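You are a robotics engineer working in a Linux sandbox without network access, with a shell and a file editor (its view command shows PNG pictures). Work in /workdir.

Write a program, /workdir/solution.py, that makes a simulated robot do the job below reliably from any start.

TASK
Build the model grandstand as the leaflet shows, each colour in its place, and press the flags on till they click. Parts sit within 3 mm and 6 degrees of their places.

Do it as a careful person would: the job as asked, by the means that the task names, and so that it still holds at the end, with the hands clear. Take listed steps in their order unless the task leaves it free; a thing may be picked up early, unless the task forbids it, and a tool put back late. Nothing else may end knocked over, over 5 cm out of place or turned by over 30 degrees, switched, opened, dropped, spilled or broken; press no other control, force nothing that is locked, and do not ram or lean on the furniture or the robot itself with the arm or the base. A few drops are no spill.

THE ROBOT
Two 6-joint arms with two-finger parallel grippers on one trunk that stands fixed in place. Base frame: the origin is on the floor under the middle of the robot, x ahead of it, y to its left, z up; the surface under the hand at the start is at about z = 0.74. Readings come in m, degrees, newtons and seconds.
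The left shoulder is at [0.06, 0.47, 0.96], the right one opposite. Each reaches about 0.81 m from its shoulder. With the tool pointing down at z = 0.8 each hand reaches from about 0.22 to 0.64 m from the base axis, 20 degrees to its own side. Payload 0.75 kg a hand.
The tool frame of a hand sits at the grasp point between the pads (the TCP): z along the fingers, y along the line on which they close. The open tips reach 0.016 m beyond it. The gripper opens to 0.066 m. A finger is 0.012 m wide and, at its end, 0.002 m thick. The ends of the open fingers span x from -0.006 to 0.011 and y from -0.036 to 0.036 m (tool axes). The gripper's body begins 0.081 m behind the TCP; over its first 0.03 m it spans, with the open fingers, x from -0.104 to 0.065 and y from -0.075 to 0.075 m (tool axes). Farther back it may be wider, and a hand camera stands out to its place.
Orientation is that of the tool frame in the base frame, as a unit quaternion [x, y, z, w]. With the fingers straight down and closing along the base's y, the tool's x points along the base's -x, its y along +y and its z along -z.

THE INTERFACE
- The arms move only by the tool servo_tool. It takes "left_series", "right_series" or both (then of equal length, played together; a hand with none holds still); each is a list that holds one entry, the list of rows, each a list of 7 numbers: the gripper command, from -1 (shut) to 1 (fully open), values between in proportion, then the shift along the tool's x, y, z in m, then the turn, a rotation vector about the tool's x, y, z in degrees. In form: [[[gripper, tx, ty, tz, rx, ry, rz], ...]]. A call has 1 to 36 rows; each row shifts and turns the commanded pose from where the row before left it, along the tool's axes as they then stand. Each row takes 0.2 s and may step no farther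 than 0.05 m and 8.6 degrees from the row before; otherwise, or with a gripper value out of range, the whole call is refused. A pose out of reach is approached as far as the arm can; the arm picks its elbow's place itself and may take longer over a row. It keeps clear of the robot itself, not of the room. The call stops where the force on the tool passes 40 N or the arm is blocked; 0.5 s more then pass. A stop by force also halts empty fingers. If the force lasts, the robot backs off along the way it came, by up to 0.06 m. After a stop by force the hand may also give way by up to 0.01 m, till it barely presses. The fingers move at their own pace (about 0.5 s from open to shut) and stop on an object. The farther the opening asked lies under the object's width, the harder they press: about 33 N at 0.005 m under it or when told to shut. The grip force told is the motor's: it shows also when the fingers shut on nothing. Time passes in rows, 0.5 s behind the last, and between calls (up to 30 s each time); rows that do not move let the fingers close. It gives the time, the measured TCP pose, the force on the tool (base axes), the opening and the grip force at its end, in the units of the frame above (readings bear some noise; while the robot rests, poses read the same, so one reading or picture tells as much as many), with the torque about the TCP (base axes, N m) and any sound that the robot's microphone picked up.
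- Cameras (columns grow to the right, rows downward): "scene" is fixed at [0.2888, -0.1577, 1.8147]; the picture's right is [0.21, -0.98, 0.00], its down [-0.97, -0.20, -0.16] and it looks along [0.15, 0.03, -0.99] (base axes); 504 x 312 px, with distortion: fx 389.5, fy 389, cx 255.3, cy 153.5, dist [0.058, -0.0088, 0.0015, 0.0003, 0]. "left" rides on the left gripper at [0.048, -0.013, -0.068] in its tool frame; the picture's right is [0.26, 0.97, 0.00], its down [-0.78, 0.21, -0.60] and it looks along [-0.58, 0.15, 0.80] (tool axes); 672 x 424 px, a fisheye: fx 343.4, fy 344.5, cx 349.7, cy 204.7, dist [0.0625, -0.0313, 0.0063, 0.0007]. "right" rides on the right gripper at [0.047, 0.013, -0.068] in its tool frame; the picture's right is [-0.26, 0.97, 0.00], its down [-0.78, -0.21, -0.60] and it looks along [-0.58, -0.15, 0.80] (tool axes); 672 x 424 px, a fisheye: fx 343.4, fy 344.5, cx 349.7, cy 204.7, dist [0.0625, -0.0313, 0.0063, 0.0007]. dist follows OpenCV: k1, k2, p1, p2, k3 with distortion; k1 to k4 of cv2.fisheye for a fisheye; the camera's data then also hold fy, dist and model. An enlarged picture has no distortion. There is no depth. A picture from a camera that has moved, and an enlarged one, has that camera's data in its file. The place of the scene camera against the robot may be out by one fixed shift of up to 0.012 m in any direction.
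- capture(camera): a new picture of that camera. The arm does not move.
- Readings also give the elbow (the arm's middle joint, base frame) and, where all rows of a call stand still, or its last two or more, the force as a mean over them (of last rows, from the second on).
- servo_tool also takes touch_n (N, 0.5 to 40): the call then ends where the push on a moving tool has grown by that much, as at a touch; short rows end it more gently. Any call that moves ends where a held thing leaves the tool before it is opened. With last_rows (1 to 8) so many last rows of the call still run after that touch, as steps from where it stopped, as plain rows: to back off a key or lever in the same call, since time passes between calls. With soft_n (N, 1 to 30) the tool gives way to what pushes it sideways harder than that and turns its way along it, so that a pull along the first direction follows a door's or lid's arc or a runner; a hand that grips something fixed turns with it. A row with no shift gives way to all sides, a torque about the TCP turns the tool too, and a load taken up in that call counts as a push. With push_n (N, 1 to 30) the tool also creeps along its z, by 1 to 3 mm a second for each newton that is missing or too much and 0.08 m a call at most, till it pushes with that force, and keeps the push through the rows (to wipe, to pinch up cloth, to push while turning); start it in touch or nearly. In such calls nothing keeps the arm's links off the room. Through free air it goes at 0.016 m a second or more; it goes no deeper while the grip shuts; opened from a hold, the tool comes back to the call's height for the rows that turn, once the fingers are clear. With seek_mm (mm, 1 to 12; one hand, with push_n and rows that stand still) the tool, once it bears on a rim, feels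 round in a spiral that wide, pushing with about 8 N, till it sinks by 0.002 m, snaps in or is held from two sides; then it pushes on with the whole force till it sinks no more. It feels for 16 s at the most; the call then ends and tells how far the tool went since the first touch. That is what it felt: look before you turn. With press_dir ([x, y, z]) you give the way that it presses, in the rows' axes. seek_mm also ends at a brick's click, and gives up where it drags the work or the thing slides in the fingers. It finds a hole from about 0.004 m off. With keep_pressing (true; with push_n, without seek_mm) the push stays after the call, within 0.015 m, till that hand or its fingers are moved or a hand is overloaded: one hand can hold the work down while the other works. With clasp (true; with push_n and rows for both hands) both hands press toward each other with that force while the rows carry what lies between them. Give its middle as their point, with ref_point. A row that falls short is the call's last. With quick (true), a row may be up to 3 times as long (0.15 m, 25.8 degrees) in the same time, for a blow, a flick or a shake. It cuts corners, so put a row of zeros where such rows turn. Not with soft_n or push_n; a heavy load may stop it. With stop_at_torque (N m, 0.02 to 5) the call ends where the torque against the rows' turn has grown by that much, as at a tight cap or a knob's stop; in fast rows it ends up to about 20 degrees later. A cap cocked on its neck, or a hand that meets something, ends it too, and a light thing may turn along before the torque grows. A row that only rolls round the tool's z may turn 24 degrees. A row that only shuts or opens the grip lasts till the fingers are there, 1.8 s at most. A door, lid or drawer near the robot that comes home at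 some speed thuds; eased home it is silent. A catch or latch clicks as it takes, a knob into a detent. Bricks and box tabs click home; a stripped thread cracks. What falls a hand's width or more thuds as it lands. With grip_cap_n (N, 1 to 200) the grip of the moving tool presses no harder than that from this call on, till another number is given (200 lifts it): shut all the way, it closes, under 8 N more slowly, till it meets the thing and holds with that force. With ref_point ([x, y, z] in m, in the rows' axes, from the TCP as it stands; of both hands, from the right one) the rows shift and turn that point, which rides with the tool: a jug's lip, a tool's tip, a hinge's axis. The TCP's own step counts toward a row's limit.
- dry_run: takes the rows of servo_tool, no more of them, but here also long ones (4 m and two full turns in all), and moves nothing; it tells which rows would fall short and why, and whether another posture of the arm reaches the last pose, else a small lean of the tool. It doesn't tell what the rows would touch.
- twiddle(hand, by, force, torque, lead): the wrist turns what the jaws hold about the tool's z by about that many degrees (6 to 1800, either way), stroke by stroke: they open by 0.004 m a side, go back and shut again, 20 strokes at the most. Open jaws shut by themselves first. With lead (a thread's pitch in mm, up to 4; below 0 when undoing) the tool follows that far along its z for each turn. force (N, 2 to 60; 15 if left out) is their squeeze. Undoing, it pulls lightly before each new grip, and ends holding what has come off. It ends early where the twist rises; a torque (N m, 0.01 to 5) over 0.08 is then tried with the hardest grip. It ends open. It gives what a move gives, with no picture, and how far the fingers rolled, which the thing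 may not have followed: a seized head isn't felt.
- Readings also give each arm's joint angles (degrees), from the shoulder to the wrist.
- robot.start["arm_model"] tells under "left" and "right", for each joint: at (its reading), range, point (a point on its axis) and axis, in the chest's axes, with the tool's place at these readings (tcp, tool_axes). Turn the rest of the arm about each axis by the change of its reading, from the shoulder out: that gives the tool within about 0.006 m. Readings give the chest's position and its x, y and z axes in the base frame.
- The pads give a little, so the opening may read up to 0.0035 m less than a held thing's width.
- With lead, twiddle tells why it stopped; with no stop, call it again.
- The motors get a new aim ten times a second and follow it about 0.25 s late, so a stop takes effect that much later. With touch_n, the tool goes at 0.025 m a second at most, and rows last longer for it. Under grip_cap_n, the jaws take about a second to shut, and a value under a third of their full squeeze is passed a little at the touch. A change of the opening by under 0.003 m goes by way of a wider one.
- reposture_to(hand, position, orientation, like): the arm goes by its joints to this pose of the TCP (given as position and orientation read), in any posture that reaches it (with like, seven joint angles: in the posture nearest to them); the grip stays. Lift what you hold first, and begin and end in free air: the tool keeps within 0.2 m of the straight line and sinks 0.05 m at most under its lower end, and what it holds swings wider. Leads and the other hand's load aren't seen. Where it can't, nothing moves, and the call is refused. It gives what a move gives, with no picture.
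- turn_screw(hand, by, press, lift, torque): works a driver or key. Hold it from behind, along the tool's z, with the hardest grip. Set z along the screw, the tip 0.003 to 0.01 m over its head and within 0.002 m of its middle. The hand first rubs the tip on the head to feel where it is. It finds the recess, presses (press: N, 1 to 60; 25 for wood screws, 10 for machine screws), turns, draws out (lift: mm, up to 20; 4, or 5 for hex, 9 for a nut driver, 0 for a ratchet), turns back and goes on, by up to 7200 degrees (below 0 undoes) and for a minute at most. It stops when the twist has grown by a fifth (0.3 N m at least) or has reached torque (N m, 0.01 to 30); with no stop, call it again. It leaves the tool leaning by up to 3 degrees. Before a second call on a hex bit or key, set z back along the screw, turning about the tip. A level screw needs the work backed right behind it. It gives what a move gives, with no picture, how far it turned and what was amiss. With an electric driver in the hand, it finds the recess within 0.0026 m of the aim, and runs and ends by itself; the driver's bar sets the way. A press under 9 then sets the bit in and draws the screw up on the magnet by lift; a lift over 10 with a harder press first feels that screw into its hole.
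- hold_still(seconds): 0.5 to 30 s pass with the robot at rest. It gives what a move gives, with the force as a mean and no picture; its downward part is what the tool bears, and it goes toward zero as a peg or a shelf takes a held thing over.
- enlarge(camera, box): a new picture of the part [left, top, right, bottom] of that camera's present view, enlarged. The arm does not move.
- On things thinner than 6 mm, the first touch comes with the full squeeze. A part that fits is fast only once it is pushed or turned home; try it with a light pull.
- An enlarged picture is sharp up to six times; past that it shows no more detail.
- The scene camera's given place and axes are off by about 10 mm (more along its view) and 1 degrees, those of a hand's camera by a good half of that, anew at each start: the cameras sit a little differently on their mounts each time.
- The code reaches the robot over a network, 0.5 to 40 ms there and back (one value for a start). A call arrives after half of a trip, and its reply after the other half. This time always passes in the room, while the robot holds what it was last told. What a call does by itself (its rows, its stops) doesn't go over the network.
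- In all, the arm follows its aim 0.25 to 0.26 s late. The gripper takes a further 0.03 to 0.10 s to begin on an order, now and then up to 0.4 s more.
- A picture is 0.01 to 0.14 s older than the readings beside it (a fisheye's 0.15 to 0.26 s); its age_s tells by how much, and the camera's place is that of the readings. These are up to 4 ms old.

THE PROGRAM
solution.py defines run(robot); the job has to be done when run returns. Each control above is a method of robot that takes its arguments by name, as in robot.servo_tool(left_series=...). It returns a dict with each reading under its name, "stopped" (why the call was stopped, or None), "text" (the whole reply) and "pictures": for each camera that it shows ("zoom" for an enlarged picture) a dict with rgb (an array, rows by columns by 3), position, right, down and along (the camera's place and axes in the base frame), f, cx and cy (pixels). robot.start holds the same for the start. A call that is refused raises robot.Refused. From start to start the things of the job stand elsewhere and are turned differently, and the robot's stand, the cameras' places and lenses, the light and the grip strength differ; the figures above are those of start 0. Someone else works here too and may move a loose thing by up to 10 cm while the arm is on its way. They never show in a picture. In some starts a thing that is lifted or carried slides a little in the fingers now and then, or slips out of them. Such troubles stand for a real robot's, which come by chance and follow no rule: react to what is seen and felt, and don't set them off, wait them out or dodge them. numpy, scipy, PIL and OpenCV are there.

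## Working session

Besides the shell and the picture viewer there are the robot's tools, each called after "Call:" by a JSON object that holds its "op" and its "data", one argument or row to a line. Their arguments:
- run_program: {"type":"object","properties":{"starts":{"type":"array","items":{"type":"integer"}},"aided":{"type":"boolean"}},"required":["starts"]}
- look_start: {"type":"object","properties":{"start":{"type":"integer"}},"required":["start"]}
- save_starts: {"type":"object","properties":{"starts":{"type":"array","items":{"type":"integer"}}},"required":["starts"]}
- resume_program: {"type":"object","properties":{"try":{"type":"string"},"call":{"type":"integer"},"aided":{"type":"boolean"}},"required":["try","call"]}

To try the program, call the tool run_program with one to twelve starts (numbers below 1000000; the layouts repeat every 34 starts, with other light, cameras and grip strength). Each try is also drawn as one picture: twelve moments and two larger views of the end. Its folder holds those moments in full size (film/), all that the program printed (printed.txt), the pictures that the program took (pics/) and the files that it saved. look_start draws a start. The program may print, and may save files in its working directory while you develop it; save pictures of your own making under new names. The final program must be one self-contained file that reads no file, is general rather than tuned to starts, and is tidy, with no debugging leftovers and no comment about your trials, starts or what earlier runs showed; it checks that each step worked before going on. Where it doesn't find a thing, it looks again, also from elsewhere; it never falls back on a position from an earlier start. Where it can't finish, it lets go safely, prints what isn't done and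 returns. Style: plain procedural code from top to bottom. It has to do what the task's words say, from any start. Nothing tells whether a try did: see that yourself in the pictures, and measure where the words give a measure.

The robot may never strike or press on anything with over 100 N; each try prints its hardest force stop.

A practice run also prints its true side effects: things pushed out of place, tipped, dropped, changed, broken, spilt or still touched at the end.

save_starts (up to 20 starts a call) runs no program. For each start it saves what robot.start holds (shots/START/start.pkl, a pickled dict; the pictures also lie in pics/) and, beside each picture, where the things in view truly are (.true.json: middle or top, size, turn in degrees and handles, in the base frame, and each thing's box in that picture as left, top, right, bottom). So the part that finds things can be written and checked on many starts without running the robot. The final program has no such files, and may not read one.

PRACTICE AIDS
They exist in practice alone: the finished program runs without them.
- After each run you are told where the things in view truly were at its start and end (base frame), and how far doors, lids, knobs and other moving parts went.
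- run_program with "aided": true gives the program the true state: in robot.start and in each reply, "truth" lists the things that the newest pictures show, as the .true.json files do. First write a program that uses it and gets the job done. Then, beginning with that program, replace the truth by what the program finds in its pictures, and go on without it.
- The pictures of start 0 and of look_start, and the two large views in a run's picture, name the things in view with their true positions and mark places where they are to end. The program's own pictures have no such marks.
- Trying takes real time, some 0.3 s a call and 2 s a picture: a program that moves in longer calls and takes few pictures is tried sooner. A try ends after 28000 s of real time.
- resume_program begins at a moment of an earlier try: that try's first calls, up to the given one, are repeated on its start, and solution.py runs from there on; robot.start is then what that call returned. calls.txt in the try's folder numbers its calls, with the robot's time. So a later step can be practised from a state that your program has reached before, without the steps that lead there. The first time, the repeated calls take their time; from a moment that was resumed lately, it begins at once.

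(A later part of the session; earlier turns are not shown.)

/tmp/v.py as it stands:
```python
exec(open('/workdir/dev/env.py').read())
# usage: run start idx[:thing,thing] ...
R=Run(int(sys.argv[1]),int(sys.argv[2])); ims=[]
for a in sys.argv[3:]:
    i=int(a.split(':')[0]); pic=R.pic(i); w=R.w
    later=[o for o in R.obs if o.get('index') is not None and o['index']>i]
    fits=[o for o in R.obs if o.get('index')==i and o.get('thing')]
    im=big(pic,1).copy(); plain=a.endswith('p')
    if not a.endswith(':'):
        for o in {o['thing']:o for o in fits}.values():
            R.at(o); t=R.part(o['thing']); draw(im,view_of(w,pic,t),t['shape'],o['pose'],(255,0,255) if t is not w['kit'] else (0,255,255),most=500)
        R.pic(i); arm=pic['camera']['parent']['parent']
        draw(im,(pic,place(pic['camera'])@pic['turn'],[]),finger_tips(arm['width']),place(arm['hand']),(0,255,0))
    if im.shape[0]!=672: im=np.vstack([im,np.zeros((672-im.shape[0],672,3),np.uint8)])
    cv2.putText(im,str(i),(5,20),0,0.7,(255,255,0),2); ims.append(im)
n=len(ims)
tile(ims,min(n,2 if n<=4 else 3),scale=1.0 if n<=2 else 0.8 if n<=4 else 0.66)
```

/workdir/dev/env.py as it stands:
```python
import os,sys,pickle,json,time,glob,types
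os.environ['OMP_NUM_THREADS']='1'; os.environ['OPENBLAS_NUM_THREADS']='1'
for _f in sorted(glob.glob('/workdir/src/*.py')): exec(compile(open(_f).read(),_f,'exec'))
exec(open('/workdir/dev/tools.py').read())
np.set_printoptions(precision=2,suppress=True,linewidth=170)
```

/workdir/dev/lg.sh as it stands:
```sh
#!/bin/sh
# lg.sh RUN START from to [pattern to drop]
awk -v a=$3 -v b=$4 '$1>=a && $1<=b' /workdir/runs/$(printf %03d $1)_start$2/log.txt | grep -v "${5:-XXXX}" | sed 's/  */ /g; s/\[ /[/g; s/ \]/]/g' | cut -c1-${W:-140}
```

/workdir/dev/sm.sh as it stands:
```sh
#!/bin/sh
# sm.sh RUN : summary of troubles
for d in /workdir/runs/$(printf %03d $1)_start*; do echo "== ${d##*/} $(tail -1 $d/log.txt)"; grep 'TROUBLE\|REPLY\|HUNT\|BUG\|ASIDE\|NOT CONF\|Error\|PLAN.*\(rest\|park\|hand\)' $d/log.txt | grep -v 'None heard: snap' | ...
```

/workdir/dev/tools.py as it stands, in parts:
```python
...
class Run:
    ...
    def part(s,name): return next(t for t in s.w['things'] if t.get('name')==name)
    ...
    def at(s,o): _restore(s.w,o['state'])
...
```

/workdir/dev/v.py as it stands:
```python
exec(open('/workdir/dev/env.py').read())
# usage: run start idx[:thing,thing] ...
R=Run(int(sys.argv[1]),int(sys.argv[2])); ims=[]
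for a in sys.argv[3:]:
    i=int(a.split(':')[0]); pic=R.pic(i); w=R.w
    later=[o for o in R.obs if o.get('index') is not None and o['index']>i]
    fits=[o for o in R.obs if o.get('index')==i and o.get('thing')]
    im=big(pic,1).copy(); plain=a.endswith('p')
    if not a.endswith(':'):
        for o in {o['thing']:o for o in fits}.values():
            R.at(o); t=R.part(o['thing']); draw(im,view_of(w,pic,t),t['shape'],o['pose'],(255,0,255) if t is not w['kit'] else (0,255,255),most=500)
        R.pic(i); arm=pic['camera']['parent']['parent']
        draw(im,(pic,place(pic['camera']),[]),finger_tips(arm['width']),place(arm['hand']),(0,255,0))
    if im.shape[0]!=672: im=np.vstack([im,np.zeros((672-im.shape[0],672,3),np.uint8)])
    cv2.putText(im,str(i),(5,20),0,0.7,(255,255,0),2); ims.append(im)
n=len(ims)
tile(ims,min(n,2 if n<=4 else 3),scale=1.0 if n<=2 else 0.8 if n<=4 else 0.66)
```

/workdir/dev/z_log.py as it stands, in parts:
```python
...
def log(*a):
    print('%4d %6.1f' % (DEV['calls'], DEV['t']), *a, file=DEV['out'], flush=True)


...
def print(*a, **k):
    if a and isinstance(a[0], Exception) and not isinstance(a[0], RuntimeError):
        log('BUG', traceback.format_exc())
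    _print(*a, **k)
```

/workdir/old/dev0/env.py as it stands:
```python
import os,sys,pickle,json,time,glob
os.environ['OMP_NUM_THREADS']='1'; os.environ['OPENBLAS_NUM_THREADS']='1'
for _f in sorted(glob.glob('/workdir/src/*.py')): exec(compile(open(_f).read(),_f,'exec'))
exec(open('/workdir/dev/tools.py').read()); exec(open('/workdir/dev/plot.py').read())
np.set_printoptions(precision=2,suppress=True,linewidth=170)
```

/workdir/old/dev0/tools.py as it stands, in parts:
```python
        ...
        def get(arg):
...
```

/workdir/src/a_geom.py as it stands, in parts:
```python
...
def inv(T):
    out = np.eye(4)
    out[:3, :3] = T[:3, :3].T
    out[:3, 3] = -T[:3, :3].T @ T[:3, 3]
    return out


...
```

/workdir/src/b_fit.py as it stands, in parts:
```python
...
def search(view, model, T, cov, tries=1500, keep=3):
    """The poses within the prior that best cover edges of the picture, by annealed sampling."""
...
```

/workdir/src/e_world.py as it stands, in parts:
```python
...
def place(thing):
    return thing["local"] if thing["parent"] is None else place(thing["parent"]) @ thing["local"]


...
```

Call:
{"op": "run_program", "data": {
  "starts": [0,3,4,5,9,10,13,14]
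}}

```text
start 0: the program ran to its end; ended at 3884 s after 1891 calls; force stops 0; side effects: none; picture: runs/023_start0/film.png
truly, at the start (base frame, m): stepped frame middle [0.595, -0.255, 0.78], turned -90.0 degrees; stepped frame middle [0.595, -0.307, 0.78], turned -90.0 degrees; stepped frame middle [0.595, -0.359, 0.78], turned -90.0 degrees; seat row middle [0.416, 0.205, 0.755], turned -90.0 degrees; spectator figure middle [0.394, -0.055, 0.76], turned 94.0 degrees; seat row middle [0.362, 0.205, 0.755], turned -90.0 degrees; spectator figure middle [0.479, -0.543, 0.754], turned 61.0 degrees; seat row middle [0.47, 0.205, 0.755], turned -90.0 degrees; spectator figure middle [0.464, -0.247, 0.76], turned -173.0 degrees; wall panel middle [0.5, -0.365, 0.796], turned -90.0 degrees; advert board middle [0.438, -0.43, 0.762], turned -90.0 degrees; advert board middle [0.438, -0.295, 0.762], turned -90.0 degrees; roof post middle [0.565, -0.42, 0.806], turned -90.0 degrees; roof post middle [0.565, -0.472, 0.806], turned -90.0 degrees; roof post middle [0.62, -0.42, 0.806], turned -90.0 degrees; roof post middle [0.62, -0.472, 0.806], turned -90.0 degrees
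truly, at the end (base frame, m): stepped frame middle [0.521, 0.005, 0.786], turned -90.0 degrees; stepped frame middle [0.521, -0.155, 0.786], turned -90.0 degrees; seat row middle [0.495, -0.075, 0.789], turned -90.0 degrees; spectator figure middle [0.493, -0.115, 0.803], turned -90.0 degrees; seat row middle [0.521, -0.075, 0.806], turned -90.0 degrees; spectator figure middle [0.518, -0.034, 0.82], turned -90.0 degrees; seat row middle [0.547, -0.075, 0.823], turned -90.0 degrees; spectator figure middle [0.545, -0.094, 0.837], turned -90.0 degrees; wall panel middle [0.574, -0.075, 0.802], turned -90.0 degrees; advert board middle [0.468, -0.024, 0.768], turned -90.0 degrees; advert board middle [0.468, -0.126, 0.768], turned -90.0 degrees; roof post middle [0.573, 0.038, 0.812], turned 90.0 degrees; roof post middle [0.468, 0.038, 0.812], turned 0.0 degrees; roof post middle [0.468, -0.188, 0.812], turned -90.0 degrees; grandstand roof middle [0.52, -0.075, 0.877], turned -90.0 degrees; chequered flag middle [0.52, -0.004, 0.895], turned -90.0 degrees
the yellow figure is no longer where it was
the fingers missed the left flag
the right flag is no longer where it was
the right flag is not to be seen
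the right flag is not to be seen
the right flag is not to be seen
the right flag is not to be seen
the right flag is not to be seen
the right flag is not to be seen
the right flag is not to be seen
the right flag is not to be seen
the right flag is no longer where it was
the right flag is not to be seen
the right flag is not to be seen
the right flag is not to be seen
the right flag is not to be seen
the right flag is not to be seen
the right flag is not to be seen
not done: the right flag is not in its place

start 3: the program ran to its end; ended at 833 s after 519 calls; force stops 0; side effects: none; picture: runs/023_start3/film.png
truly, at the start (base frame, m): stepped frame middle [0.545, -0.255, 0.78], turned -90.0 degrees; stepped frame middle [0.545, -0.307, 0.78], turned -90.0 degrees; stepped frame middle [0.545, -0.359, 0.78], turned -90.0 degrees; seat row middle [0.35, 0.23, 0.755], turned 85.0 degrees; spectator figure middle [0.476, -0.562, 0.754], turned 177.0 degrees; seat row middle [0.268, 0.252, 0.753], turned 89.0 degrees; spectator figure middle [0.352, -0.225, 0.76], turned 158.0 degrees; seat row middle [0.42, 0.205, 0.755], turned -90.0 degrees; spectator figure middle [0.284, -0.407, 0.76], turned -29.0 degrees; wall panel middle [0.45, -0.365, 0.796], turned -90.0 degrees; advert board middle [0.388, -0.43, 0.762], turned -90.0 degrees; advert board middle [0.388, -0.295, 0.762], turned -90.0 degrees; roof post middle [0.515, -0.42, 0.806], turned -90.0 degrees; roof post middle [0.515, -0.472, 0.806], turned -90.0 degrees; roof post middle [0.57, -0.42, 0.806], turned -90.0 degrees; roof post middle [0.57, -0.472, 0.806], turned -90.0 degrees
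truly, at the end (base frame, m): stepped frame middle [0.47, 0.005, 0.786], turned -90.0 degrees; stepped frame middle [0.47, -0.075, 0.786], turned -90.0 degrees; stepped frame middle [0.47, -0.155, 0.786], turned -90.0 degrees; seat row middle [0.445, -0.075, 0.789], turned -90.0 degrees; spectator figure middle [0.442, -0.115, 0.803], turned -90.0 degrees; seat row middle [0.267, 0.252, 0.753], turned 90.0 degrees; spectator figure middle [0.352, -0.225, 0.76], turned 158.0 degrees; seat row middle [0.497, -0.075, 0.823], turned -90.0 degrees; spectator figure middle [0.494, -0.095, 0.837], turned -90.0 degrees; wall panel middle [0.523, -0.075, 0.802], turned -90.0 degrees; advert board middle [0.417, -0.024, 0.768], turned -90.0 degrees; advert board middle [0.417, -0.126, 0.768], turned -90.0 degrees; roof post middle [0.523, 0.038, 0.812], turned 90.0 degrees; roof post middle [0.523, -0.188, 0.812], turned 0.0 degrees; roof post middle [0.417, 0.038, 0.812], turned 90.0 degrees; roof post middle [0.417, -0.188, 0.812], turned 90.0 degrees
no hand can bring the white row to its place
no hand can bring the white row to its place
no hand can bring the white row to its place
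no hand can bring the white row to its place
no hand can bring the white row to its place
no hand can bring the white row to its place
no hand can bring the white row to its place
no hand can bring the white row to its place
no hand can bring the white row to its place
no hand can bring the white row to its place
no hand can bring the white row to its place
no hand can bring the white row to its place
no hand can bring the white row to its place
no hand can bring the white row to its place
no hand can bring the white row to its place
no hand can bring the white row to its place
not done: the white row is not in its place
not done: the green figure is not in its place
not done: the roof is not in its place
not done: the left flag is not in its place
not done: the right flag is not in its place

start 4: the program ran to its end; ended at 939 s after 587 calls; force stops 0; side effects: none; picture: runs/023_start4/film.png
truly, at the start (base frame, m): stepped frame middle [0.545, -0.305, 0.78], turned -90.0 degrees; stepped frame middle [0.545, -0.357, 0.78], turned -90.0 degrees; stepped frame middle [0.545, -0.409, 0.78], turned -90.0 degrees; seat row middle [0.365, 0.215, 0.755], turned -83.0 degrees; spectator figure middle [0.254, -0.472, 0.749], turned 98.0 degrees; seat row middle [0.273, 0.094, 0.755], turned 84.0 degrees; seat row middle [0.424, 0.121, 0.755], turned 88.0 degrees; spectator figure middle [0.302, -0.079, 0.76], turned 43.0 degrees; wall panel middle [0.45, -0.415, 0.796], turned -90.0 degrees; advert board middle [0.388, -0.48, 0.762], turned -90.0 degrees; advert board middle [0.388, -0.345, 0.762], turned -90.0 degrees; roof post middle [0.515, -0.47, 0.806], turned -90.0 degrees; roof post middle [0.515, -0.522, 0.806], turned -90.0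 degrees; roof post middle [0.57, -0.47, 0.806], turned -90.0 degrees; roof post middle [0.57, -0.522, 0.806], turned -90.0 degrees; grandstand roof middle [0.528, 0.155, 0.759], turned -90.0 degrees
truly, at the end (base frame, m): stepped frame middle [0.47, -0.045, 0.786], turned -90.0 degrees; stepped frame middle [0.47, -0.125, 0.786], turned -90.0 degrees; stepped frame middle [0.47, -0.205, 0.786], turned -90.0 degrees; seat row middle [0.445, -0.125, 0.789], turned -90.0 degrees; spectator figure middle [0.442, -0.164, 0.803], turned -91.0 degrees; seat row middle [0.273, 0.094, 0.755], turned 84.0 degrees; seat row middle [0.496, -0.125, 0.823], turned -90.0 degrees; spectator figure middle [0.493, -0.145, 0.837], turned -90.0 degrees; wall panel middle [0.523, -0.125, 0.802], turned -90.0 degrees; advert board middle [0.417, -0.074, 0.768], turned -90.0 degrees; advert board middle [0.417, -0.176, 0.768], turned -90.0 degrees; roof post middle [0.523, -0.012, 0.812], turned 90.0 degrees; roof post middle [0.523, -0.238, 0.812], turned 0.0 degrees; roof post middle [0.417, -0.012, 0.812], turned 90.0 degrees; roof post middle [0.417, -0.238, 0.812], turned 90.0 degrees; grandstand roof middle [0.528, 0.155, 0.759], turned -90.0 degrees
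no hand can bring the white row to its place
no hand can bring the white row to its place
no hand can bring the white row to its place
no hand can bring the white row to its place
no hand can bring the white row to its place
no hand can bring the white row to its place
no hand can bring the white row to its place
no hand can bring the white row to its place
the right arm was stopped: stopped in row 19 (right hand): the held thing left the tool; the commanded pose is now the measured one
no hand can bring the white row to its place
no hand can bring the white row to its place
no hand can bring the white row to its place
no hand can bring the white row to its place
no hand can bring the white row to its place
no hand can bring the white row to its place
no hand can bring the white row to its place
no hand can bring the white row to its place
not done: the white row is not in its place
not done: the green figure is not in its place
not done: the roof is not in its place
not done: the left flag is not in its place
not done: the right flag is not in its place

start 5: the program ran to its end; ended at 1385 s after 856 calls; force stops 0; side effects: none; picture: runs/023_start5/film.png
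truly, at the start (base frame, m): stepped frame middle [0.545, -0.255, 0.78], turned -90.0 degrees; stepped frame middle [0.545, -0.307, 0.78], turned -90.0 degrees; stepped frame middle [0.545, -0.359, 0.78], turned -90.0 degrees; seat row middle [0.367, 0.11, 0.755], turned 93.0 degrees; spectator figure middle [0.414, -0.313, 0.76], turned 53.0 degrees; seat row middle [0.312, 0.205, 0.755], turned -90.0 degrees; spectator figure middle [0.285, -0.009, 0.76], turned 140.0 degrees; seat row middle [0.42, 0.205, 0.755], turned -90.0 degrees; spectator figure middle [0.284, -0.092, 0.76], turned 26.0 degrees; wall panel middle [0.45, -0.365, 0.796], turned -90.0 degrees; advert board middle [0.388, -0.43, 0.762], turned -90.0 degrees; advert board middle [0.388, -0.295, 0.762], turned -90.0 degrees; roof post middle [0.515, -0.42, 0.806], turned -90.0 degrees; roof post middle [0.515, -0.472, 0.806], turned -90.0 degrees; roof post middle [0.57, -0.42, 0.806], turned -90.0 degrees; roof post middle [0.57, -0.472, 0.806], turned -90.0 degrees
truly, at the end (base frame, m): stepped frame middle [0.47, 0.005, 0.786], turned -90.0 degrees; stepped frame middle [0.47, -0.075, 0.786], turned -90.0 degrees; stepped frame middle [0.47, -0.155, 0.786], turned -90.0 degrees; seat row middle [0.444, -0.075, 0.789], turned -90.0 degrees; spectator figure middle [0.441, -0.115, 0.803], turned -90.0 degrees; seat row middle [0.471, -0.075, 0.806], turned -90.0 degrees; seat row middle [0.496, -0.075, 0.823], turned -90.0 degrees; spectator figure middle [0.494, -0.095, 0.837], turned -91.0 degrees; wall panel middle [0.523, -0.075, 0.802], turned -90.0 degrees; advert board middle [0.417, -0.024, 0.768], turned -90.0 degrees; advert board middle [0.417, -0.126, 0.768], turned -90.0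 degrees; roof post middle [0.523, 0.038, 0.812], turned 90.0 degrees; roof post middle [0.523, -0.188, 0.812], turned 0.0 degrees; roof post middle [0.417, 0.038, 0.812], turned 90.0 degrees; roof post middle [0.417, -0.188, 0.812], turned 180.0 degrees; grandstand roof middle [0.471, -0.076, 0.877], turned -90.0 degrees
the left arm was stopped: stopped in row 7 (left hand): the held thing left the tool; the commanded pose is now the measured one
no hand can bring the left flag to its place
no hand can bring the left flag to its place

start 9: the program ran to its end; ended at 1567 s after 906 calls; force stops 0; side effects: none; picture: runs/023_start9/film.png
truly, at the start (base frame, m): stepped frame middle [0.545, -0.255, 0.78], turned -90.0 degrees; stepped frame middle [0.545, -0.307, 0.78], turned -90.0 degrees; stepped frame middle [0.545, -0.359, 0.78], turned -90.0 degrees; seat row middle [0.366, 0.205, 0.755], turned -90.0 degrees; spectator figure middle [0.461, -0.562, 0.754], turned -64.0 degrees; seat row middle [0.3, 0.108, 0.755], turned 92.0 degrees; spectator figure middle [0.289, -0.497, 0.76], turned -10.0 degrees; seat row middle [0.42, 0.205, 0.755], turned -90.0 degrees; spectator figure middle [0.326, -0.425, 0.76], turned 13.0 degrees; wall panel middle [0.45, -0.365, 0.796], turned -90.0 degrees; advert board middle [0.388, -0.43, 0.762], turned -90.0 degrees; advert board middle [0.388, -0.295, 0.762], turned -90.0 degrees; roof post middle [0.515, -0.42, 0.806], turned -90.0 degrees; roof post middle [0.515, -0.472, 0.806], turned -90.0 degrees; roof post middle [0.57, -0.42, 0.806], turned -90.0 degrees; roof post middle [0.57, -0.472, 0.806], turned -90.0 degrees
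truly, at the end (base frame, m): stepped frame middle [0.47, 0.005, 0.786], turned -90.0 degrees; stepped frame middle [0.47, -0.075, 0.786], turned -90.0 degrees; stepped frame middle [0.47, -0.155, 0.786], turned -90.0 degrees; seat row middle [0.445, -0.075, 0.789], turned -90.0 degrees; spectator figure middle [0.442, -0.114, 0.803], turned -88.0 degrees; seat row middle [0.471, -0.075, 0.806], turned -90.0 degrees; spectator figure middle [0.468, -0.034, 0.82], turned -90.0 degrees; seat row middle [0.497, -0.075, 0.823], turned -90.0 degrees; spectator figure middle [0.494, -0.095, 0.837], turned -90.0 degrees; wall panel middle [0.526, -0.075, 0.802], turned -90.0 degrees; advert board middle [0.417, -0.024, 0.768], turned -90.0 degrees; advert board middle [0.417, -0.126, 0.768], turned -90.0 degrees; roof post middle [0.523, 0.038, 0.812], turned 89.0 degrees; roof post middle [0.523, -0.188, 0.812], turned 90.0 degrees; roof post middle [0.417, 0.038, 0.812], turned 90.0 degrees; roof post middle [0.417, -0.188, 0.812], turned 0.0 degrees
the red row has shifted in the fingers
the red row has shifted in the fingers
the fingers don't get to the back right post
the fingers missed the right flag

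start 10: the program ran to its end; ended at 1586 s after 972 calls; force stops 0; side effects: none; picture: runs/023_start10/film.png
truly, at the start (base frame, m): stepped frame middle [0.545, -0.205, 0.78], turned -90.0 degrees; stepped frame middle [0.545, -0.257, 0.78], turned -90.0 degrees; stepped frame middle [0.545, -0.309, 0.78], turned -90.0 degrees; seat row middle [0.366, 0.255, 0.755], turned -90.0 degrees; spectator figure middle [0.31, -0.48, 0.749], turned 162.0 degrees; seat row middle [0.303, 0.172, 0.755], turned 79.0 degrees; spectator figure middle [0.483, -0.514, 0.754], turned 64.0 degrees; seat row middle [0.42, 0.255, 0.755], turned -90.0 degrees; spectator figure middle [0.295, -0.067, 0.76], turned -180.0 degrees; wall panel middle [0.45, -0.315, 0.796], turned -90.0 degrees; advert board middle [0.388, -0.38, 0.762], turned -90.0 degrees; advert board middle [0.388, -0.245, 0.762], turned -90.0 degrees; roof post middle [0.515, -0.37, 0.806], turned -90.0 degrees; roof post middle [0.515, -0.422, 0.806], turned -90.0 degrees; roof post middle [0.57, -0.37, 0.806], turned -90.0 degrees; roof post middle [0.57, -0.422, 0.806], turned -90.0 degrees
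truly, at the end (base frame, m): stepped frame middle [0.47, 0.056, 0.786], turned -90.0 degrees; stepped frame middle [0.47, -0.024, 0.786], turned -90.0 degrees; stepped frame middle [0.469, -0.104, 0.786], turned -90.0 degrees; seat row middle [0.444, -0.025, 0.789], turned -90.0 degrees; spectator figure middle [0.441, -0.065, 0.803], turned -92.0 degrees; seat row middle [0.47, -0.024, 0.806], turned -90.0 degrees; spectator figure middle [0.468, 0.016, 0.82], turned -90.0 degrees; seat row middle [0.495, -0.025, 0.823], turned -90.0 degrees; spectator figure middle [0.492, -0.045, 0.837], turned -90.0 degrees; wall panel middle [0.523, -0.025, 0.802], turned -90.0 degrees; advert board middle [0.417, 0.027, 0.768], turned -90.0 degrees; advert board middle [0.417, -0.075, 0.768], turned -90.0 degrees; roof post middle [0.523, 0.088, 0.812], turned 180.0 degrees; roof post middle [0.523, -0.137, 0.812], turned 0.0 degrees; roof post middle [0.417, 0.089, 0.812], turned -90.0 degrees; roof post middle [0.417, -0.137, 0.812], turned -90.0 degrees
the fingers missed the left flag
the fingers missed the left flag
no hand can bring the wall to its place
no hand can bring the wall to its place
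no hand can bring the wall to its place
no hand can bring the wall to its place
no hand can bring the wall to its place
no hand can bring the wall to its place
no hand can bring the wall to its place
no hand can bring the wall to its place
no hand can bring the wall to its place
no hand can bring the wall to its place
no hand can bring the wall to its place
no hand can bring the wall to its place
no hand can bring the wall to its place
no hand can bring the wall to its place
no hand can bring the wall to its place
not done: the wall is not in its place

start 13: the program ran to its end; ended at 2820 s after 1493 calls; force stops 0; side effects: none; picture: runs/023_start13/film.png
truly, at the start (base frame, m): stepped frame middle [0.595, -0.255, 0.78], turned -90.0 degrees; stepped frame middle [0.595, -0.307, 0.78], turned -90.0 degrees; stepped frame middle [0.595, -0.359, 0.78], turned -90.0 degrees; seat row middle [0.416, 0.205, 0.755], turned -90.0 degrees; spectator figure middle [0.333, -0.337, 0.76], turned 33.0 degrees; seat row middle [0.347, -0.055, 0.755], turned -89.0 degrees; spectator figure middle [0.403, -0.191, 0.76], turned -72.0 degrees; seat row middle [0.47, 0.205, 0.755], turned -90.0 degrees; spectator figure middle [0.676, -0.404, 0.747], turned 116.0 degrees; wall panel middle [0.5, -0.365, 0.796], turned -90.0 degrees; advert board middle [0.438, -0.43, 0.762], turned -90.0 degrees; advert board middle [0.438, -0.295, 0.762], turned -90.0 degrees; roof post middle [0.565, -0.42, 0.806], turned -90.0 degrees; roof post middle [0.565, -0.472, 0.806], turned -90.0 degrees; roof post middle [0.62, -0.42, 0.806], turned -90.0 degrees; roof post middle [0.62, -0.472, 0.806], turned -90.0 degrees
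truly, at the end (base frame, m): stepped frame middle [0.523, 0.006, 0.786], turned -90.0 degrees; stepped frame middle [0.522, -0.074, 0.786], turned -90.0 degrees; stepped frame middle [0.522, -0.154, 0.786], turned -90.0 degrees; seat row middle [0.497, -0.074, 0.789], turned -90.0 degrees; spectator figure middle [0.494, -0.113, 0.803], turned -91.0 degrees; seat row middle [0.523, -0.074, 0.806], turned -90.0 degrees; spectator figure middle [0.52, -0.034, 0.82], turned -90.0 degrees; seat row middle [0.548, -0.074, 0.823], turned -90.0 degrees; spectator figure middle [0.676, -0.404, 0.747], turned 116.0 degrees; wall panel middle [0.575, -0.074, 0.802], turned -90.0 degrees; advert board middle [0.47, -0.022, 0.768], turned -90.0 degrees; advert board middle [0.469, -0.124, 0.768], turned -90.0 degrees; roof post middle [0.575, 0.039, 0.812], turned 91.0 degrees; roof post middle [0.575, -0.187, 0.812], turned -2.0 degrees; roof post middle [0.47, 0.039, 0.812], turned 0.0 degrees; roof post middle [0.47, -0.187, 0.812], turned -90.0 degrees
the orange figure is not to be seen
the orange figure is not to be seen
the orange figure is not to be seen
the orange figure is not to be seen
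the orange figure is not to be seen
the orange figure is not to be seen
the orange figure is not to be seen
the orange figure is not to be seen
the back right post doesn't go in
the back right post doesn't go in
the orange figure is not to be seen
the orange figure is not to be seen
the orange figure is not to be seen
the orange figure is not to be seen
the orange figure is not to be seen
the orange figure is not to be seen
the orange figure is not to be seen
the orange figure is not to be seen
not done: the orange figure is not in its place
not done: the roof is not in its place
not done: the left flag is not in its place
not done: the right flag is not in its place

start 14: the program ran to its end; ended at 1623 s after 1016 calls; force stops 0; side effects: none; picture: runs/023_start14/film.png
truly, at the start (base frame, m): stepped frame middle [0.595, -0.205, 0.78], turned -90.0 degrees; stepped frame middle [0.595, -0.257, 0.78], turned -90.0 degrees; stepped frame middle [0.595, -0.309, 0.78], turned -90.0 degrees; seat row middle [0.417, 0.222, 0.755], turned -87.0 degrees; spectator figure middle [0.307, -0.239, 0.754], turned -69.0 degrees; seat row middle [0.362, 0.255, 0.755], turned -90.0 degrees; spectator figure middle [0.342, -0.519, 0.754], turned 115.0 degrees; seat row middle [0.47, 0.255, 0.755], turned -90.0 degrees; spectator figure middle [0.665, -0.406, 0.757], turned 124.0 degrees; wall panel middle [0.5, -0.315, 0.796], turned -90.0 degrees; advert board middle [0.438, -0.38, 0.762], turned -90.0 degrees; advert board middle [0.438, -0.245, 0.762], turned -90.0 degrees; roof post middle [0.565, -0.37, 0.806], turned -90.0 degrees; roof post middle [0.565, -0.422, 0.806], turned -90.0 degrees; roof post middle [0.62, -0.37, 0.806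], turned -90.0 degrees; roof post middle [0.62, -0.422, 0.806], turned -90.0 degrees
truly, at the end (base frame, m): stepped frame middle [0.521, 0.056, 0.786], turned -90.0 degrees; stepped frame middle [0.522, -0.024, 0.786], turned -90.0 degrees; stepped frame middle [0.522, -0.104, 0.786], turned -90.0 degrees; seat row middle [0.496, -0.024, 0.789], turned -90.0 degrees; spectator figure middle [0.493, -0.064, 0.803], turned -90.0 degrees; seat row middle [0.521, -0.024, 0.806], turned -90.0 degrees; spectator figure middle [0.518, 0.017, 0.82], turned -90.0 degrees; seat row middle [0.548, -0.024, 0.823], turned -90.0 degrees; spectator figure middle [0.545, -0.044, 0.837], turned -90.0 degrees; wall panel middle [0.577, -0.024, 0.802], turned -90.0 degrees; advert board middle [0.468, 0.027, 0.768], turned -90.0 degrees; advert board middle [0.468, -0.075, 0.768], turned -90.0 degrees; roof post middle [0.574, 0.089, 0.812], turned -90.0 degrees; roof post middle [0.575, -0.137, 0.812], turned 0.0 degrees; roof post middle [0.468, 0.089, 0.812], turned -90.0 degrees; roof post middle [0.469, -0.137, 0.812], turned -90.0 degrees
the fingers don't get to the left frame
the fingers don't get to the left frame
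the fingers don't get to the left frame
no hand can bring the orange figure to its place
no hand can bring the orange figure to its place
no hand can bring the orange figure to its place
no hand can bring the orange figure to its place
no hand can bring the orange figure to its place
no hand can bring the orange figure to its place
no hand can bring the orange figure to its place
no hand can bring the orange figure to its place
the fingers missed the left flag
the fingers missed the left flag
```

```bash
cd /workdir; sed -i 's/| head -${N:-14}/| awk '"'"'{k=$3$4$5$6$7$8; if(c[k]++<2) print}'"'"' | head -${N:-14}/' dev/sm.sh; N=16 dev/sm.sh 23
```

```text
== 023_start0 1891 3884.5 cpu 794
 50 87.4 PLAN left frame right 4.0 pad [13. 0. 29.5] w 6.0 tilt 15 az 0 park [517. -156. 752. -0. -0. -0.]
 61 110.4 PLAN left frame right 3.3 pad [12.74 -0.02 30.6] w 6.0 tilt 14 az -2 park [517. -156. 752. -0. -0. -0.]
 208 310.3 PLAN white row left 10.0 pad [0. 0. 7.5] w 24.0 tilt 0 az 175 rest [358. 31. 746. -0. -0. -30.]
 218 333.6 PLAN white row left 7.7 pad [0.08 0.48 7.1] w 24.0 tilt 1 az -170 rest [358. 31. 746. -0. -0. -30.]
 260 394.7 PLAN blue row left 10.8 pad [0. 0. 9.] w 24.0 tilt 5 az -1 rest [358. 30. 746. -0. -0. -30.]
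 270 416.4 PLAN blue row left 7.8 pad [0.07 0.18 9.74] w 24.0 tilt 1 az 26 rest [358. 30. 746. -0. -0. -30.]
 315 487.1 TROUBLE the yellow figure is no longer where it was
 329 518.8 HUNT yellow figure False 
 530 825.6 PLAN back left post right 4.8 pad [0. 0. 98.33] w 10.0 tilt 45 az -90 park [466. 37. 752. -0. 0. 180.]
 544 851.2 PLAN back left post right 3.9 pad [-0.04 -0.42 98.59] w 10.0 tilt 44 az -89 park [466. 37. 752. -0. 0. 180.]
 739 1157.6 PLAN left flag right 6.5 pad [0. 0. 10.] w 13.0 tilt 0 az -56 rest [358. -68. 746. -0. -0. -0.]
 753 1186.1 TROUBLE the fingers missed the left flag
 764 1207.4 HUNT left flag True [-119.59 -187.85 -18.2 0.07 -0.16 -110.44]
 780 1233.4 REPLY right None heard: thud
 806 1278.4 TROUBLE the right flag is no longer where it was
 820 1306.4 HUNT right flag False 
== 023_start10  972 1586.3 cpu 170
 44 75.6 PLAN left frame right 4.8 pad [-5. 0. 40.5] w 6.0 tilt 14 az 0 park [473. -19. 752. -0. 0. 1.]
 57 102.9 PLAN left frame right 3.5 pad [-5.47 0.02 40.69] w 6.0 tilt 14 az 0 park [473. -19. 752. -0. 0. 1.]
 273 421.6 PLAN yellow figure right 8.5 pad [-1.5 0. 14.35] w 15.0 tilt 0 az 86 rest [322. -250. 753. -93. 53. 90.]
 286 449.3 PLAN yellow figure right 7.1 pad [-1.57 0.08 14.46] w 15.0 tilt 0 az 73 rest [322. -250. 753. -93. 53. 90.]
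 503 791.4 PLAN back left post right 3.8 pad [0. 0. 98.33] w 10.0 tilt 0 az -111 park [421. -131. 752. -0. -0. -89.]
 519 821.4 PLAN back left post right 3.4 pad [-0.11 0.11 97.47] w 10.0 tilt 0 az 22 park [421. -131. 752. -0. -0. -89.]
 761 1188.6 PLAN left flag right 4.9 pad [-0.05 0.31 10.48] w 13.0 tilt 30 az -117 rest [315. 95. 746. -0. -0. -29.]
 780 1231.6 TROUBLE the fingers missed the left flag
 797 1267.2 HUNT left flag False 
 821 1307.4 TROUBLE the fingers missed the left flag
 838 1342.2 HUNT left flag False 
 862 1385.6 PLAN left flag right 4.9 pad [-0.16 1.4 9.72] w 13.0 tilt 28 az 45 rest [311. 42. 746. -0. 0. 1.]
 970 1570.4 NOT CONFIRMED wall
 970 1570.4 TROUBLE no hand can bring the wall to its place
 970 1570.4 TROUBLE no hand can bring the wall to its place
== 023_start13 1493 2819.7 cpu 373
 70 127.8 PLAN left frame right 4.1 pad [13. 0. 29.5] w 6.0 tilt 15 az 0 park [518. -152. 752. 0. -0. 0.]
 87 162.0 PLAN left frame right 3.4 pad [12.64 -0.01 28.87] w 6.0 tilt 14 az 0 park [518. -152. 752. 0. -0. 0.]
 264 420.4 PLAN blue row left 10.3 pad [0. 0. 7.5] w 24.0 tilt 1 az -164 rest [358. 34. 746. 0. -0. 0.]
 274 444.1 PLAN blue row left 8.1 pad [0.08 -0.28 7.91] w 24.0 tilt 1 az 171 rest [358. 34. 746. -0. -0. 0.]
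 404 649.7 HUNT orange figure False 
 448 742.4 HUNT orange figure False 
 448 742.4 TROUBLE the orange figure is not to be seen
 495 847.2 TROUBLE the orange figure is not to be seen
 869 1616.4 PLAN back left post right 4.7 pad [0. 0. 98.33] w 10.0 tilt 45 az -89 park [466. 42. 752. 0. -0. -180.]
 881 1640.2 PLAN back left post right 3.8 pad [-0.1 0.94 97.99] w 10.0 tilt 44 az -89 park [466. 42. 752. 0. -0. -180.]
1031 1870.2 TROUBLE the back right post doesn't go in
1072 1924.1 TROUBLE the back right post doesn't go in
1073 1925.1 ASIDE
1087 1955.2 HUNT back right post True [-154.41 -262.69 -12.77 20. -117.15 -116.71]
== 023_start14 1016 1623.5 cpu 179
 51 90.6 PLAN left frame right 11.5 pad [13. -2. 42.] w 52.0 tilt 29 az 90 park [525. -17. 752. -0. -0. 1.]
 63 115.3 PLAN left frame right 6.1 pad [13.13 -2.12 42.83] w 52.0 tilt 29 az 91 park [525. -17. 752. -0. -0. 1.]
 102 171.1 TROUBLE the fingers don't get to the left frame
 114 191.9 TROUBLE the fingers don't get to the left frame
 441 659.6 TROUBLE no hand can bring the orange figure to its place
 441 659.6 TROUBLE no hand can bring the orange figure to its place
 552 827.9 PLAN back left post right 5.5 pad [0. 0. 98.33] w 10.0 tilt 15 az 0 park [475. -130. 752. -0. -0. 1.]
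 563 851.5 PLAN back left post right 5.0 pad [-0.19 -0.11 97.36] w 10.0 tilt 14 az 1 park [475. -130. 752. -0. -0. 1.]
 733 1091.3 PLAN orange figure right 5.7 pad [2.5 0. 14.35] w 15.0 tilt 28 az 52 rest [368. -234. 747. -0. 0. 121.]
 745 1113.0 PLAN orange figure right 4.3 pad [3.15 -0.06 14.53] w 15.0 tilt 30 az 55 rest [371. -239. 747. -0. -0. -59.]
 839 1273.4 PLAN left flag right 6.3 pad [0. 0. 10.] w 13.0 tilt 0 az -70 rest [363. -67. 746. -0. -0. 31.]
 852 1306.6 TROUBLE the fingers missed the left flag
 863 1327.5 HUNT left flag True [-182.84 -376.27 -18.22 -0.13 0.01 78.02]
 863 1327.5 PLAN left flag right 6.5 pad [0. 0. 8.5] w 13.0 tilt 0 az -52 rest [368. -66. 746. -0. -0. 1.]
 875 1352.1 PLAN left flag right 5.3 pad [-0.02 -0.19 8.5] w 13.0 tilt 0 az 47 rest [368. -66. 747. -0. -0. 1.]
 901 1398.9 TROUBLE the fingers missed the left flag
== 023_start3  519  832.8 cpu 83
 174 269.0 TROUBLE no hand can bring the white row to its place
 174 269.0 TROUBLE no hand can bring the white row to its place
== 023_start4  587  938.9 cpu 99
 138 208.7 PLAN red row left 7.7 pad [0. 0. 7.5] w 24.0 tilt 0 az 179 rest [344. 31. 746. 0. 0. -0.]
 149 230.7 PLAN red row left 5.5 pad [0.12 -0.12 8.13] w 24.0 tilt 0 az -150 rest [344. 31. 746. 0. 0. -0.]
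 189 287.4 TROUBLE no hand can bring the white row to its place
 189 287.4 TROUBLE no hand can bring the white row to its place
 189 287.4 PLAN blue row left 7.6 pad [0. 0. 7.5] w 24.0 tilt 2 az -3 rest [344. -23. 746. 0. 0. -0.]
 201 315.7 PLAN blue row left 5.3 pad [0.12 0.03 8.78] w 24.0 tilt 1 az -9 rest [344. 31. 746. 0. -0. -0.]
 240 375.8 PLAN yellow figure right 10.8 pad [-1.5 0. 12.1] w 15.0 tilt 1 az 15 rest [297. -173. 752. 48. 83. -46.]
 256 404.2 PLAN yellow figure right 8.9 pad [-1.42 0.03 12.52] w 15.0 tilt 1 az 14 rest [297. -173. 752. 48. 83. -46.]
 375 589.9 REPLY right stopped in row 19 (right hand): the held thing left the tool; the commanded pose is now the measured one he
 375 589.9 TROUBLE the right arm was stopped: stopped in row 19 (right hand): the held thing left the tool; the commanded pose is 
 386 607.5 HUNT yellow board True [-92.06 24.84 -17.85 -0.22 0.2 -4.38]
== 023_start5  856 1385.0 cpu 154
 163 248.4 REPLY left stopped in row 7 (left hand): the held thing left the tool; the commanded pose is now the measured one stopp
 163 248.4 TROUBLE the left arm was stopped: stopped in row 7 (left hand): the held thing left the tool; the commanded pose is now
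 174 266.6 HUNT red row True [-100.2 182.52 -17.84 1.72 0.17 -177.26]
 242 369.0 PLAN blue row left 9.9 pad [0. 0. 9.] w 24.0 tilt 4 az 0 rest [348. 29. 746. 0. -0. -0.]
 251 389.0 PLAN blue row left 7.0 pad [0.05 0.23 8.07] w 24.0 tilt 0 az 177 rest [349. 29. 746. 0. -0. -0.]
 679 1056.8 PLAN left flag right 11.1 pad [2. -0. 4.5] w 13.0 tilt 39 az -98 hand [330. 53. 930. -69. -69. -69.]
 693 1082.9 TROUBLE no hand can bring the left flag to its place
 694 1086.3 TROUBLE no hand can bring the left flag to its place
 695 1089.7 ASIDE
 708 1113.3 HUNT left flag True [-191.04 -242.98 -11.17 -122.34 -22.76 -110.17]
 708 1113.3 PLAN left flag right 23.6 pad [2. -0. 6.5] w 13.0 tilt 6 az -157 rest [282. -228. 752. 100. -31. 91.]
 720 1133.9 PLAN left flag right 21.6 pad [2.8 0.08 6.64] w 13.0 tilt 5 az -154 rest [282. -228. 752. 100. -31. 91.]
 728 1149.6 PLAN left flag right 22.4 pad [1.93 0.52 6.5] w 13.0 tilt 2 az 42 rest [293. -109. 752. 83. -52. 69.]
 740 1175.0 PLAN left flag right 22.0 pad [0.5 0.07 7.83] w 13.0 tilt 14 az 62 rest [322. -265. 752. -52. -83. -70.]
 749 1197.7 PLAN left flag right 13.7 pad [1.93 0.52 6.5] w 13.0 tilt 30 az 106 hand [410. -27. 930. -69. -69. -69.]
 762 1216.5 PLAN left flag right 9.0 pad [1.06 0.23 6.37] w 13.0 tilt 28 az 131 hand [427. -80. 940. 69. -69. -69.]
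== 023_start9  906 1567.0 cpu 168
 176 269.1 TROUBLE the red row has shifted in the fingers
 184 280.7 TROUBLE the red row has shifted in the fingers
 185 282.9 ASIDE
 198 308.6 HUNT red row True [-161.01 -57.45 -18.15 -2.65 0.02 179.37]
 262 416.5 PLAN blue row left 9.7 pad [0. 0. 9.] w 24.0 tilt 4 az -3 rest [309. 34. 746. -0. -0. 0.]
 276 442.7 PLAN blue row left 6.7 pad [0.14 0.32 9.5] w 24.0 tilt 0 az 98 rest [309. 34. 746. -0. -0. 0.]
 606 980.9 TROUBLE the fingers don't get to the back right post
 734 1219.5 PLAN left flag right 11.6 pad [-1.93 0.52 6.5] w 13.0 tilt 9 az 2 rest [295. -44. 752. -52. 83. 69.]
 751 1249.5 PLAN left flag right 11.0 pad [-0.58 0.19 5.87] w 13.0 tilt 9 az 2 rest [295. -44. 752. -52. 83. 69.]
 797 1334.9 PLAN right flag right 6.2 pad [0. 0. 10.] w 13.0 tilt 15 az 24 rest [303. -177. 746. -0. -0. 60.]
 809 1364.0 TROUBLE the fingers missed the right flag
 826 1404.0 HUNT right flag False 
```

```bash
cd /workdir && F='fingers [lr][ei]\|fit.*kit\|roof score\|off left'; dev/lg.sh 23 0 739 806 "$F" | sed 's/ sd.*//; s/F \[.*\] w/w/' | awk '$1<=753 || ($1>=764 && $1<=790)'; for s in 9 10 14; do grep -B1 'fingers missed' runs/023_start$s/log.txt | grep 'fingers [lr] '; done; grep -h -A30 'PLAN.*flag' runs/02[23]*/log.txt | grep 'fingers . 0.0' | awk '{print $NF}' | tr '\n' ' '
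```

```text
 739 1157.6 off roof [0.03 -0.31 -0.09 0.01 -0.01 -0.03]
 739 1157.6 STEP left flag
 739 1157.6 PLAN left flag right 6.5 pad [0. 0. 10.] w 13.0 tilt 0 az -56 rest [358. -68. 746. -0. -0. -0.]
 740 1169.9 drive l 24 free miss [-1.7 -1.06 -0.35] 0.57 w 24.2
 741 1171.0 fingers r 21.0 -> 20.7
 742 1174.8 drive r 14 free miss [1.83 -0.08 -2.27] 0.57 w 20.7
 743 1174.8 fit 743 R left flag score 0.73 n 207 strain 0.4 d [0.02 -0.09 -0.26 -0.01 -0.01 -0.08]
 744 1174.8 fit 744 R left flag score 0.89 n 207 strain 0.3 d [-0.02 -0.04 0.03 -0.01 -0.01 0.01]
 745 1176.5 drive r 2 free miss [1.99 0.42 -0.09] 0.62 w 20.7
 746 1177.6 drive r 1 free miss [-0.03 -0.29 0.09] 0.44 w 20.7
 747 1180.5 drive r 10 free miss [2.46 0.61 1.01] 0.44 w 20.7
 748 1180.5 fit 748 R left flag score 0.85 n 224 strain 0.6 d [0.02 0.18 -0.16 0.14 0.05 0.]
 749 1181.8 drive r 1 free miss [2.15 0.91 1.33] 0.44 w 20.7
 750 1182.9 drive r 1 free miss [1.25 0.32 -0.34] 0.26 w 20.7
 751 1184.0 drive r 1 free miss [1.05 0.22 -0.24] 0.26 w 20.7
 752 1185.2 drive r 1 free miss [0.95 0.12 -0.14] 0.26 w 20.7
 753 1186.1 fingers r 0.0 -> 14.8
 753 1186.1 TROUBLE the fingers missed the left flag
 764 1207.4 HUNT left flag True [-119.59 -187.85 -18.2 0.07 -0.16 -110.44]
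 764 1207.4 PLAN left flag right 5.8 pad [0. 0. 10.] w 13.0 tilt 30 az -35 build 
 765 1211.0 fingers r 21.0 -> 21.1
 766 1217.5 drive r 27 free miss [3.6 1.16 0.29] 0.73 w 21.1
 767 1217.5 fit 767 R left flag score 0.74 n 283 strain 0.1 d [0.08 0.24 -0.07 0.05 -0.02 0.01]
 768 1217.5 fit 768 R left flag score 0.87 n 283 strain 0.6 d [-0.05 -0.08 0.17 -0. -0.05 0.]
 769 1219.2 drive r 2 free miss [1.54 1.05 0.07] 0.47 w 21.1
 770 1220.3 drive r 1 free miss [1.65 1.15 2.02] 0.45 w 21.1
 771 1221.4 drive r 1 free miss [0.74 0.17 0.45] 0.25 w 21.1
 772 1224.5 drive r 11 free miss [5.51 -1.28 2.68] 0.65 w 21.1
 773 1224.5 fit 773 R left flag score 0.85 n 275 strain 1.3 d [-0.14 0.38 -0.12 0.1 0. -0.07]
 774 1225.8 drive r 1 free miss [4.63 -1.69 2.89] 0.59 w 21.1
 775 1227.0 drive r 1 free miss [3.76 -1.4 3.01] 0.78 w 21.1
 776 1228.1 drive r 1 free miss [2.5 -1.15 2.5] 0.71 w 21.1
 777 1229.2 drive r 1 free miss [2.55 -0.66 1.8] 0.93 w 21.1
 778 1230.4 drive r 1 free miss [1.93 -0.95 1.12] 0.80 w 21.1
 779 1231.3 fingers r 0.0 -> 10.9
 780 1233.4 REPLY right None heard: thud
 780 1233.4 drive r 6 CONTACT miss [-0.24 2.39 0.95] 0.24 w 10.9
 781 1233.4 fit 781 R left flag score 0.38 n 183 strain 4.2 d [-0.12 -0.15 -0.64 -2.58 -1.05 -1.26]
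 781 1233.4 fit 781 R left flag score 0.88 n 233 strain 3.6 d [-1.17 -6.46 -0.27 -3.43 -0.28 -9.28]
 781 1233.4 PLAN left flag right 1.9 pad [0.44 8.01 11.88] w 13.0 tilt 30 az -35 build 
 782 1241.6 drive r 34 free miss [-4.46 5.43 3.87] 1.44 w 10.9
 783 1246.9 drive l 20 free miss [2.4 1.48 0.34] 0.82 w 24.2
 784 1248.7 fingers l 66.0 -> 65.5
 786 1248.7 fit 785 R left flag score 0.83 n 232 strain 4.5 d [-0.16 -0.65 0.14 -0.2 -0.07 -0.56]
 786 1248.7 fit 786 L left flag score 0.81 n 114 strain 0.4 d [-0.07 -0. 0.06 0.05 -0.02 0.04]
 787 1250.7 drive r 3 free miss [1.22 -3.95 -10.83] 0.39 w 10.9
 788 1253.4 drive r 9 free miss [1.2 -2.77 2.29] 0.64 w 10.9
 790 1253.4 fit 789 R left flag score 0.79 n 233 strain 0.2 d [0.01 0. 0.01 0.02 -0.01 -0.05]
 790 1253.4 fit 790 L left flag score 0.72 n 129 strain 0.1 d [0. 0.02 -0.01 0.03 -0.01 -0.01]
 809 1364.0    fingers r 0.0 -> 15.6
 780 1231.6    fingers l 0.0 -> 15.0
 821 1307.4    fingers l 0.0 -> 14.6
 852 1306.6    fingers r 0.0 -> 14.8
 901 1398.9    fingers l 0.0 -> 15.4
11.0 11.6 14.8 10.9 11.4 15.0 14.6 11.4 11.2 11.1 14.8 11.3 15.4 11.3 11.0 10.9 11.2 11.2 11.2 11.8 11.5 11.0 11.0 15.6 11.3 
```

```bash
cd /workdir && python - <<'EOF'
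exec(open('/workdir/dev/env.py').read())
R=Run(23,0); print([i for i in R.taken if 739<i<830])
EOF
```

```text
[743, 744, 748, 760, 761, 763, 764, 767, 768, 773, 781, 785, 786, 789, 790, 793, 794, 796, 797, 801, 802, 805, 806, 810, 811, 813, 814, 816, 817, 819, 820, 822, 824, 826, 828]
```

```bash
cd /workdir && python - <<'EOF'
exec(open('/workdir/dev/env.py').read())
import re
for run,s in ((22,2),(23,0),(23,5),(23,9),(23,10),(23,14)):
    R=Run(run,s); L=open('/workdir/runs/%03d_start%d/log.txt'%(run,s)).read().split('\n'); cur=None
    for l in L:
        if 'STEP' in l: cur=l.split('STEP ')[1]
        m=re.search(r'fingers (.) 0.0 -> (.*)',l)
        if m and 'flag' in cur:
            i=int(l.split()[0]); o=[o for o in R.obs if o.get('thing')==cur and o['index']<i][-1]; R.at(o)
            arm=R.w['arms'][m[1]=='r']; G=inv(place(R.part(cur)))@place(arm['hand'])
            o2=[o for o in R.obs if o.get('thing')==cur and o['index']>i+3][:1]
            a2=None
            if o2: R.at(o2[0]); G2=inv(place(R.part(cur)))@place(arm['hand']); a2=np.degrees(np.arctan2(G2[1,1],G2[0,1]))%90
            print(s,i,m[2],'closing dir %.0f'%(np.degrees(np.arctan2(G[1,1],G[0,1]))%90),'after',a2 and round(a2))
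EOF
python dev/v.py 23 0 767 773: 781 805
```

```text
2 682 11.0 closing dir 75 after 76
2 725 11.6 closing dir 75 after 88
0 753 14.8 closing dir 30 after 75
0 779 10.9 closing dir 75 after 84
5 691 10.9 closing dir 90 after 90
5 718 11.2 closing dir 0 after 1
5 738 11.2 closing dir 15 after 15
5 760 11.2 closing dir 15 after 18
5 778 11.8 closing dir 15 after 15
5 815 11.5 closing dir 0 after 0
9 749 11.0 closing dir 75 after 75
9 772 11.0 closing dir 75 after 75
9 809 15.6 closing dir 45 after 89
9 865 11.3 closing dir 0 after 90
10 759 11.4 closing dir 75 after 4
10 780 15.0 closing dir 30 after 5
10 821 14.6 closing dir 30 after 4
10 860 11.4 closing dir 75 after 2
10 881 11.2 closing dir 0 after 90
10 922 11.1 closing dir 75 after 88
14 852 14.8 closing dir 60 after 0
14 873 11.3 closing dir 0 after 0
14 901 15.4 closing dir 45 after 90
14 939 11.3 closing dir 15 after 14
14 975 11.0 closing dir 15 after 15
```

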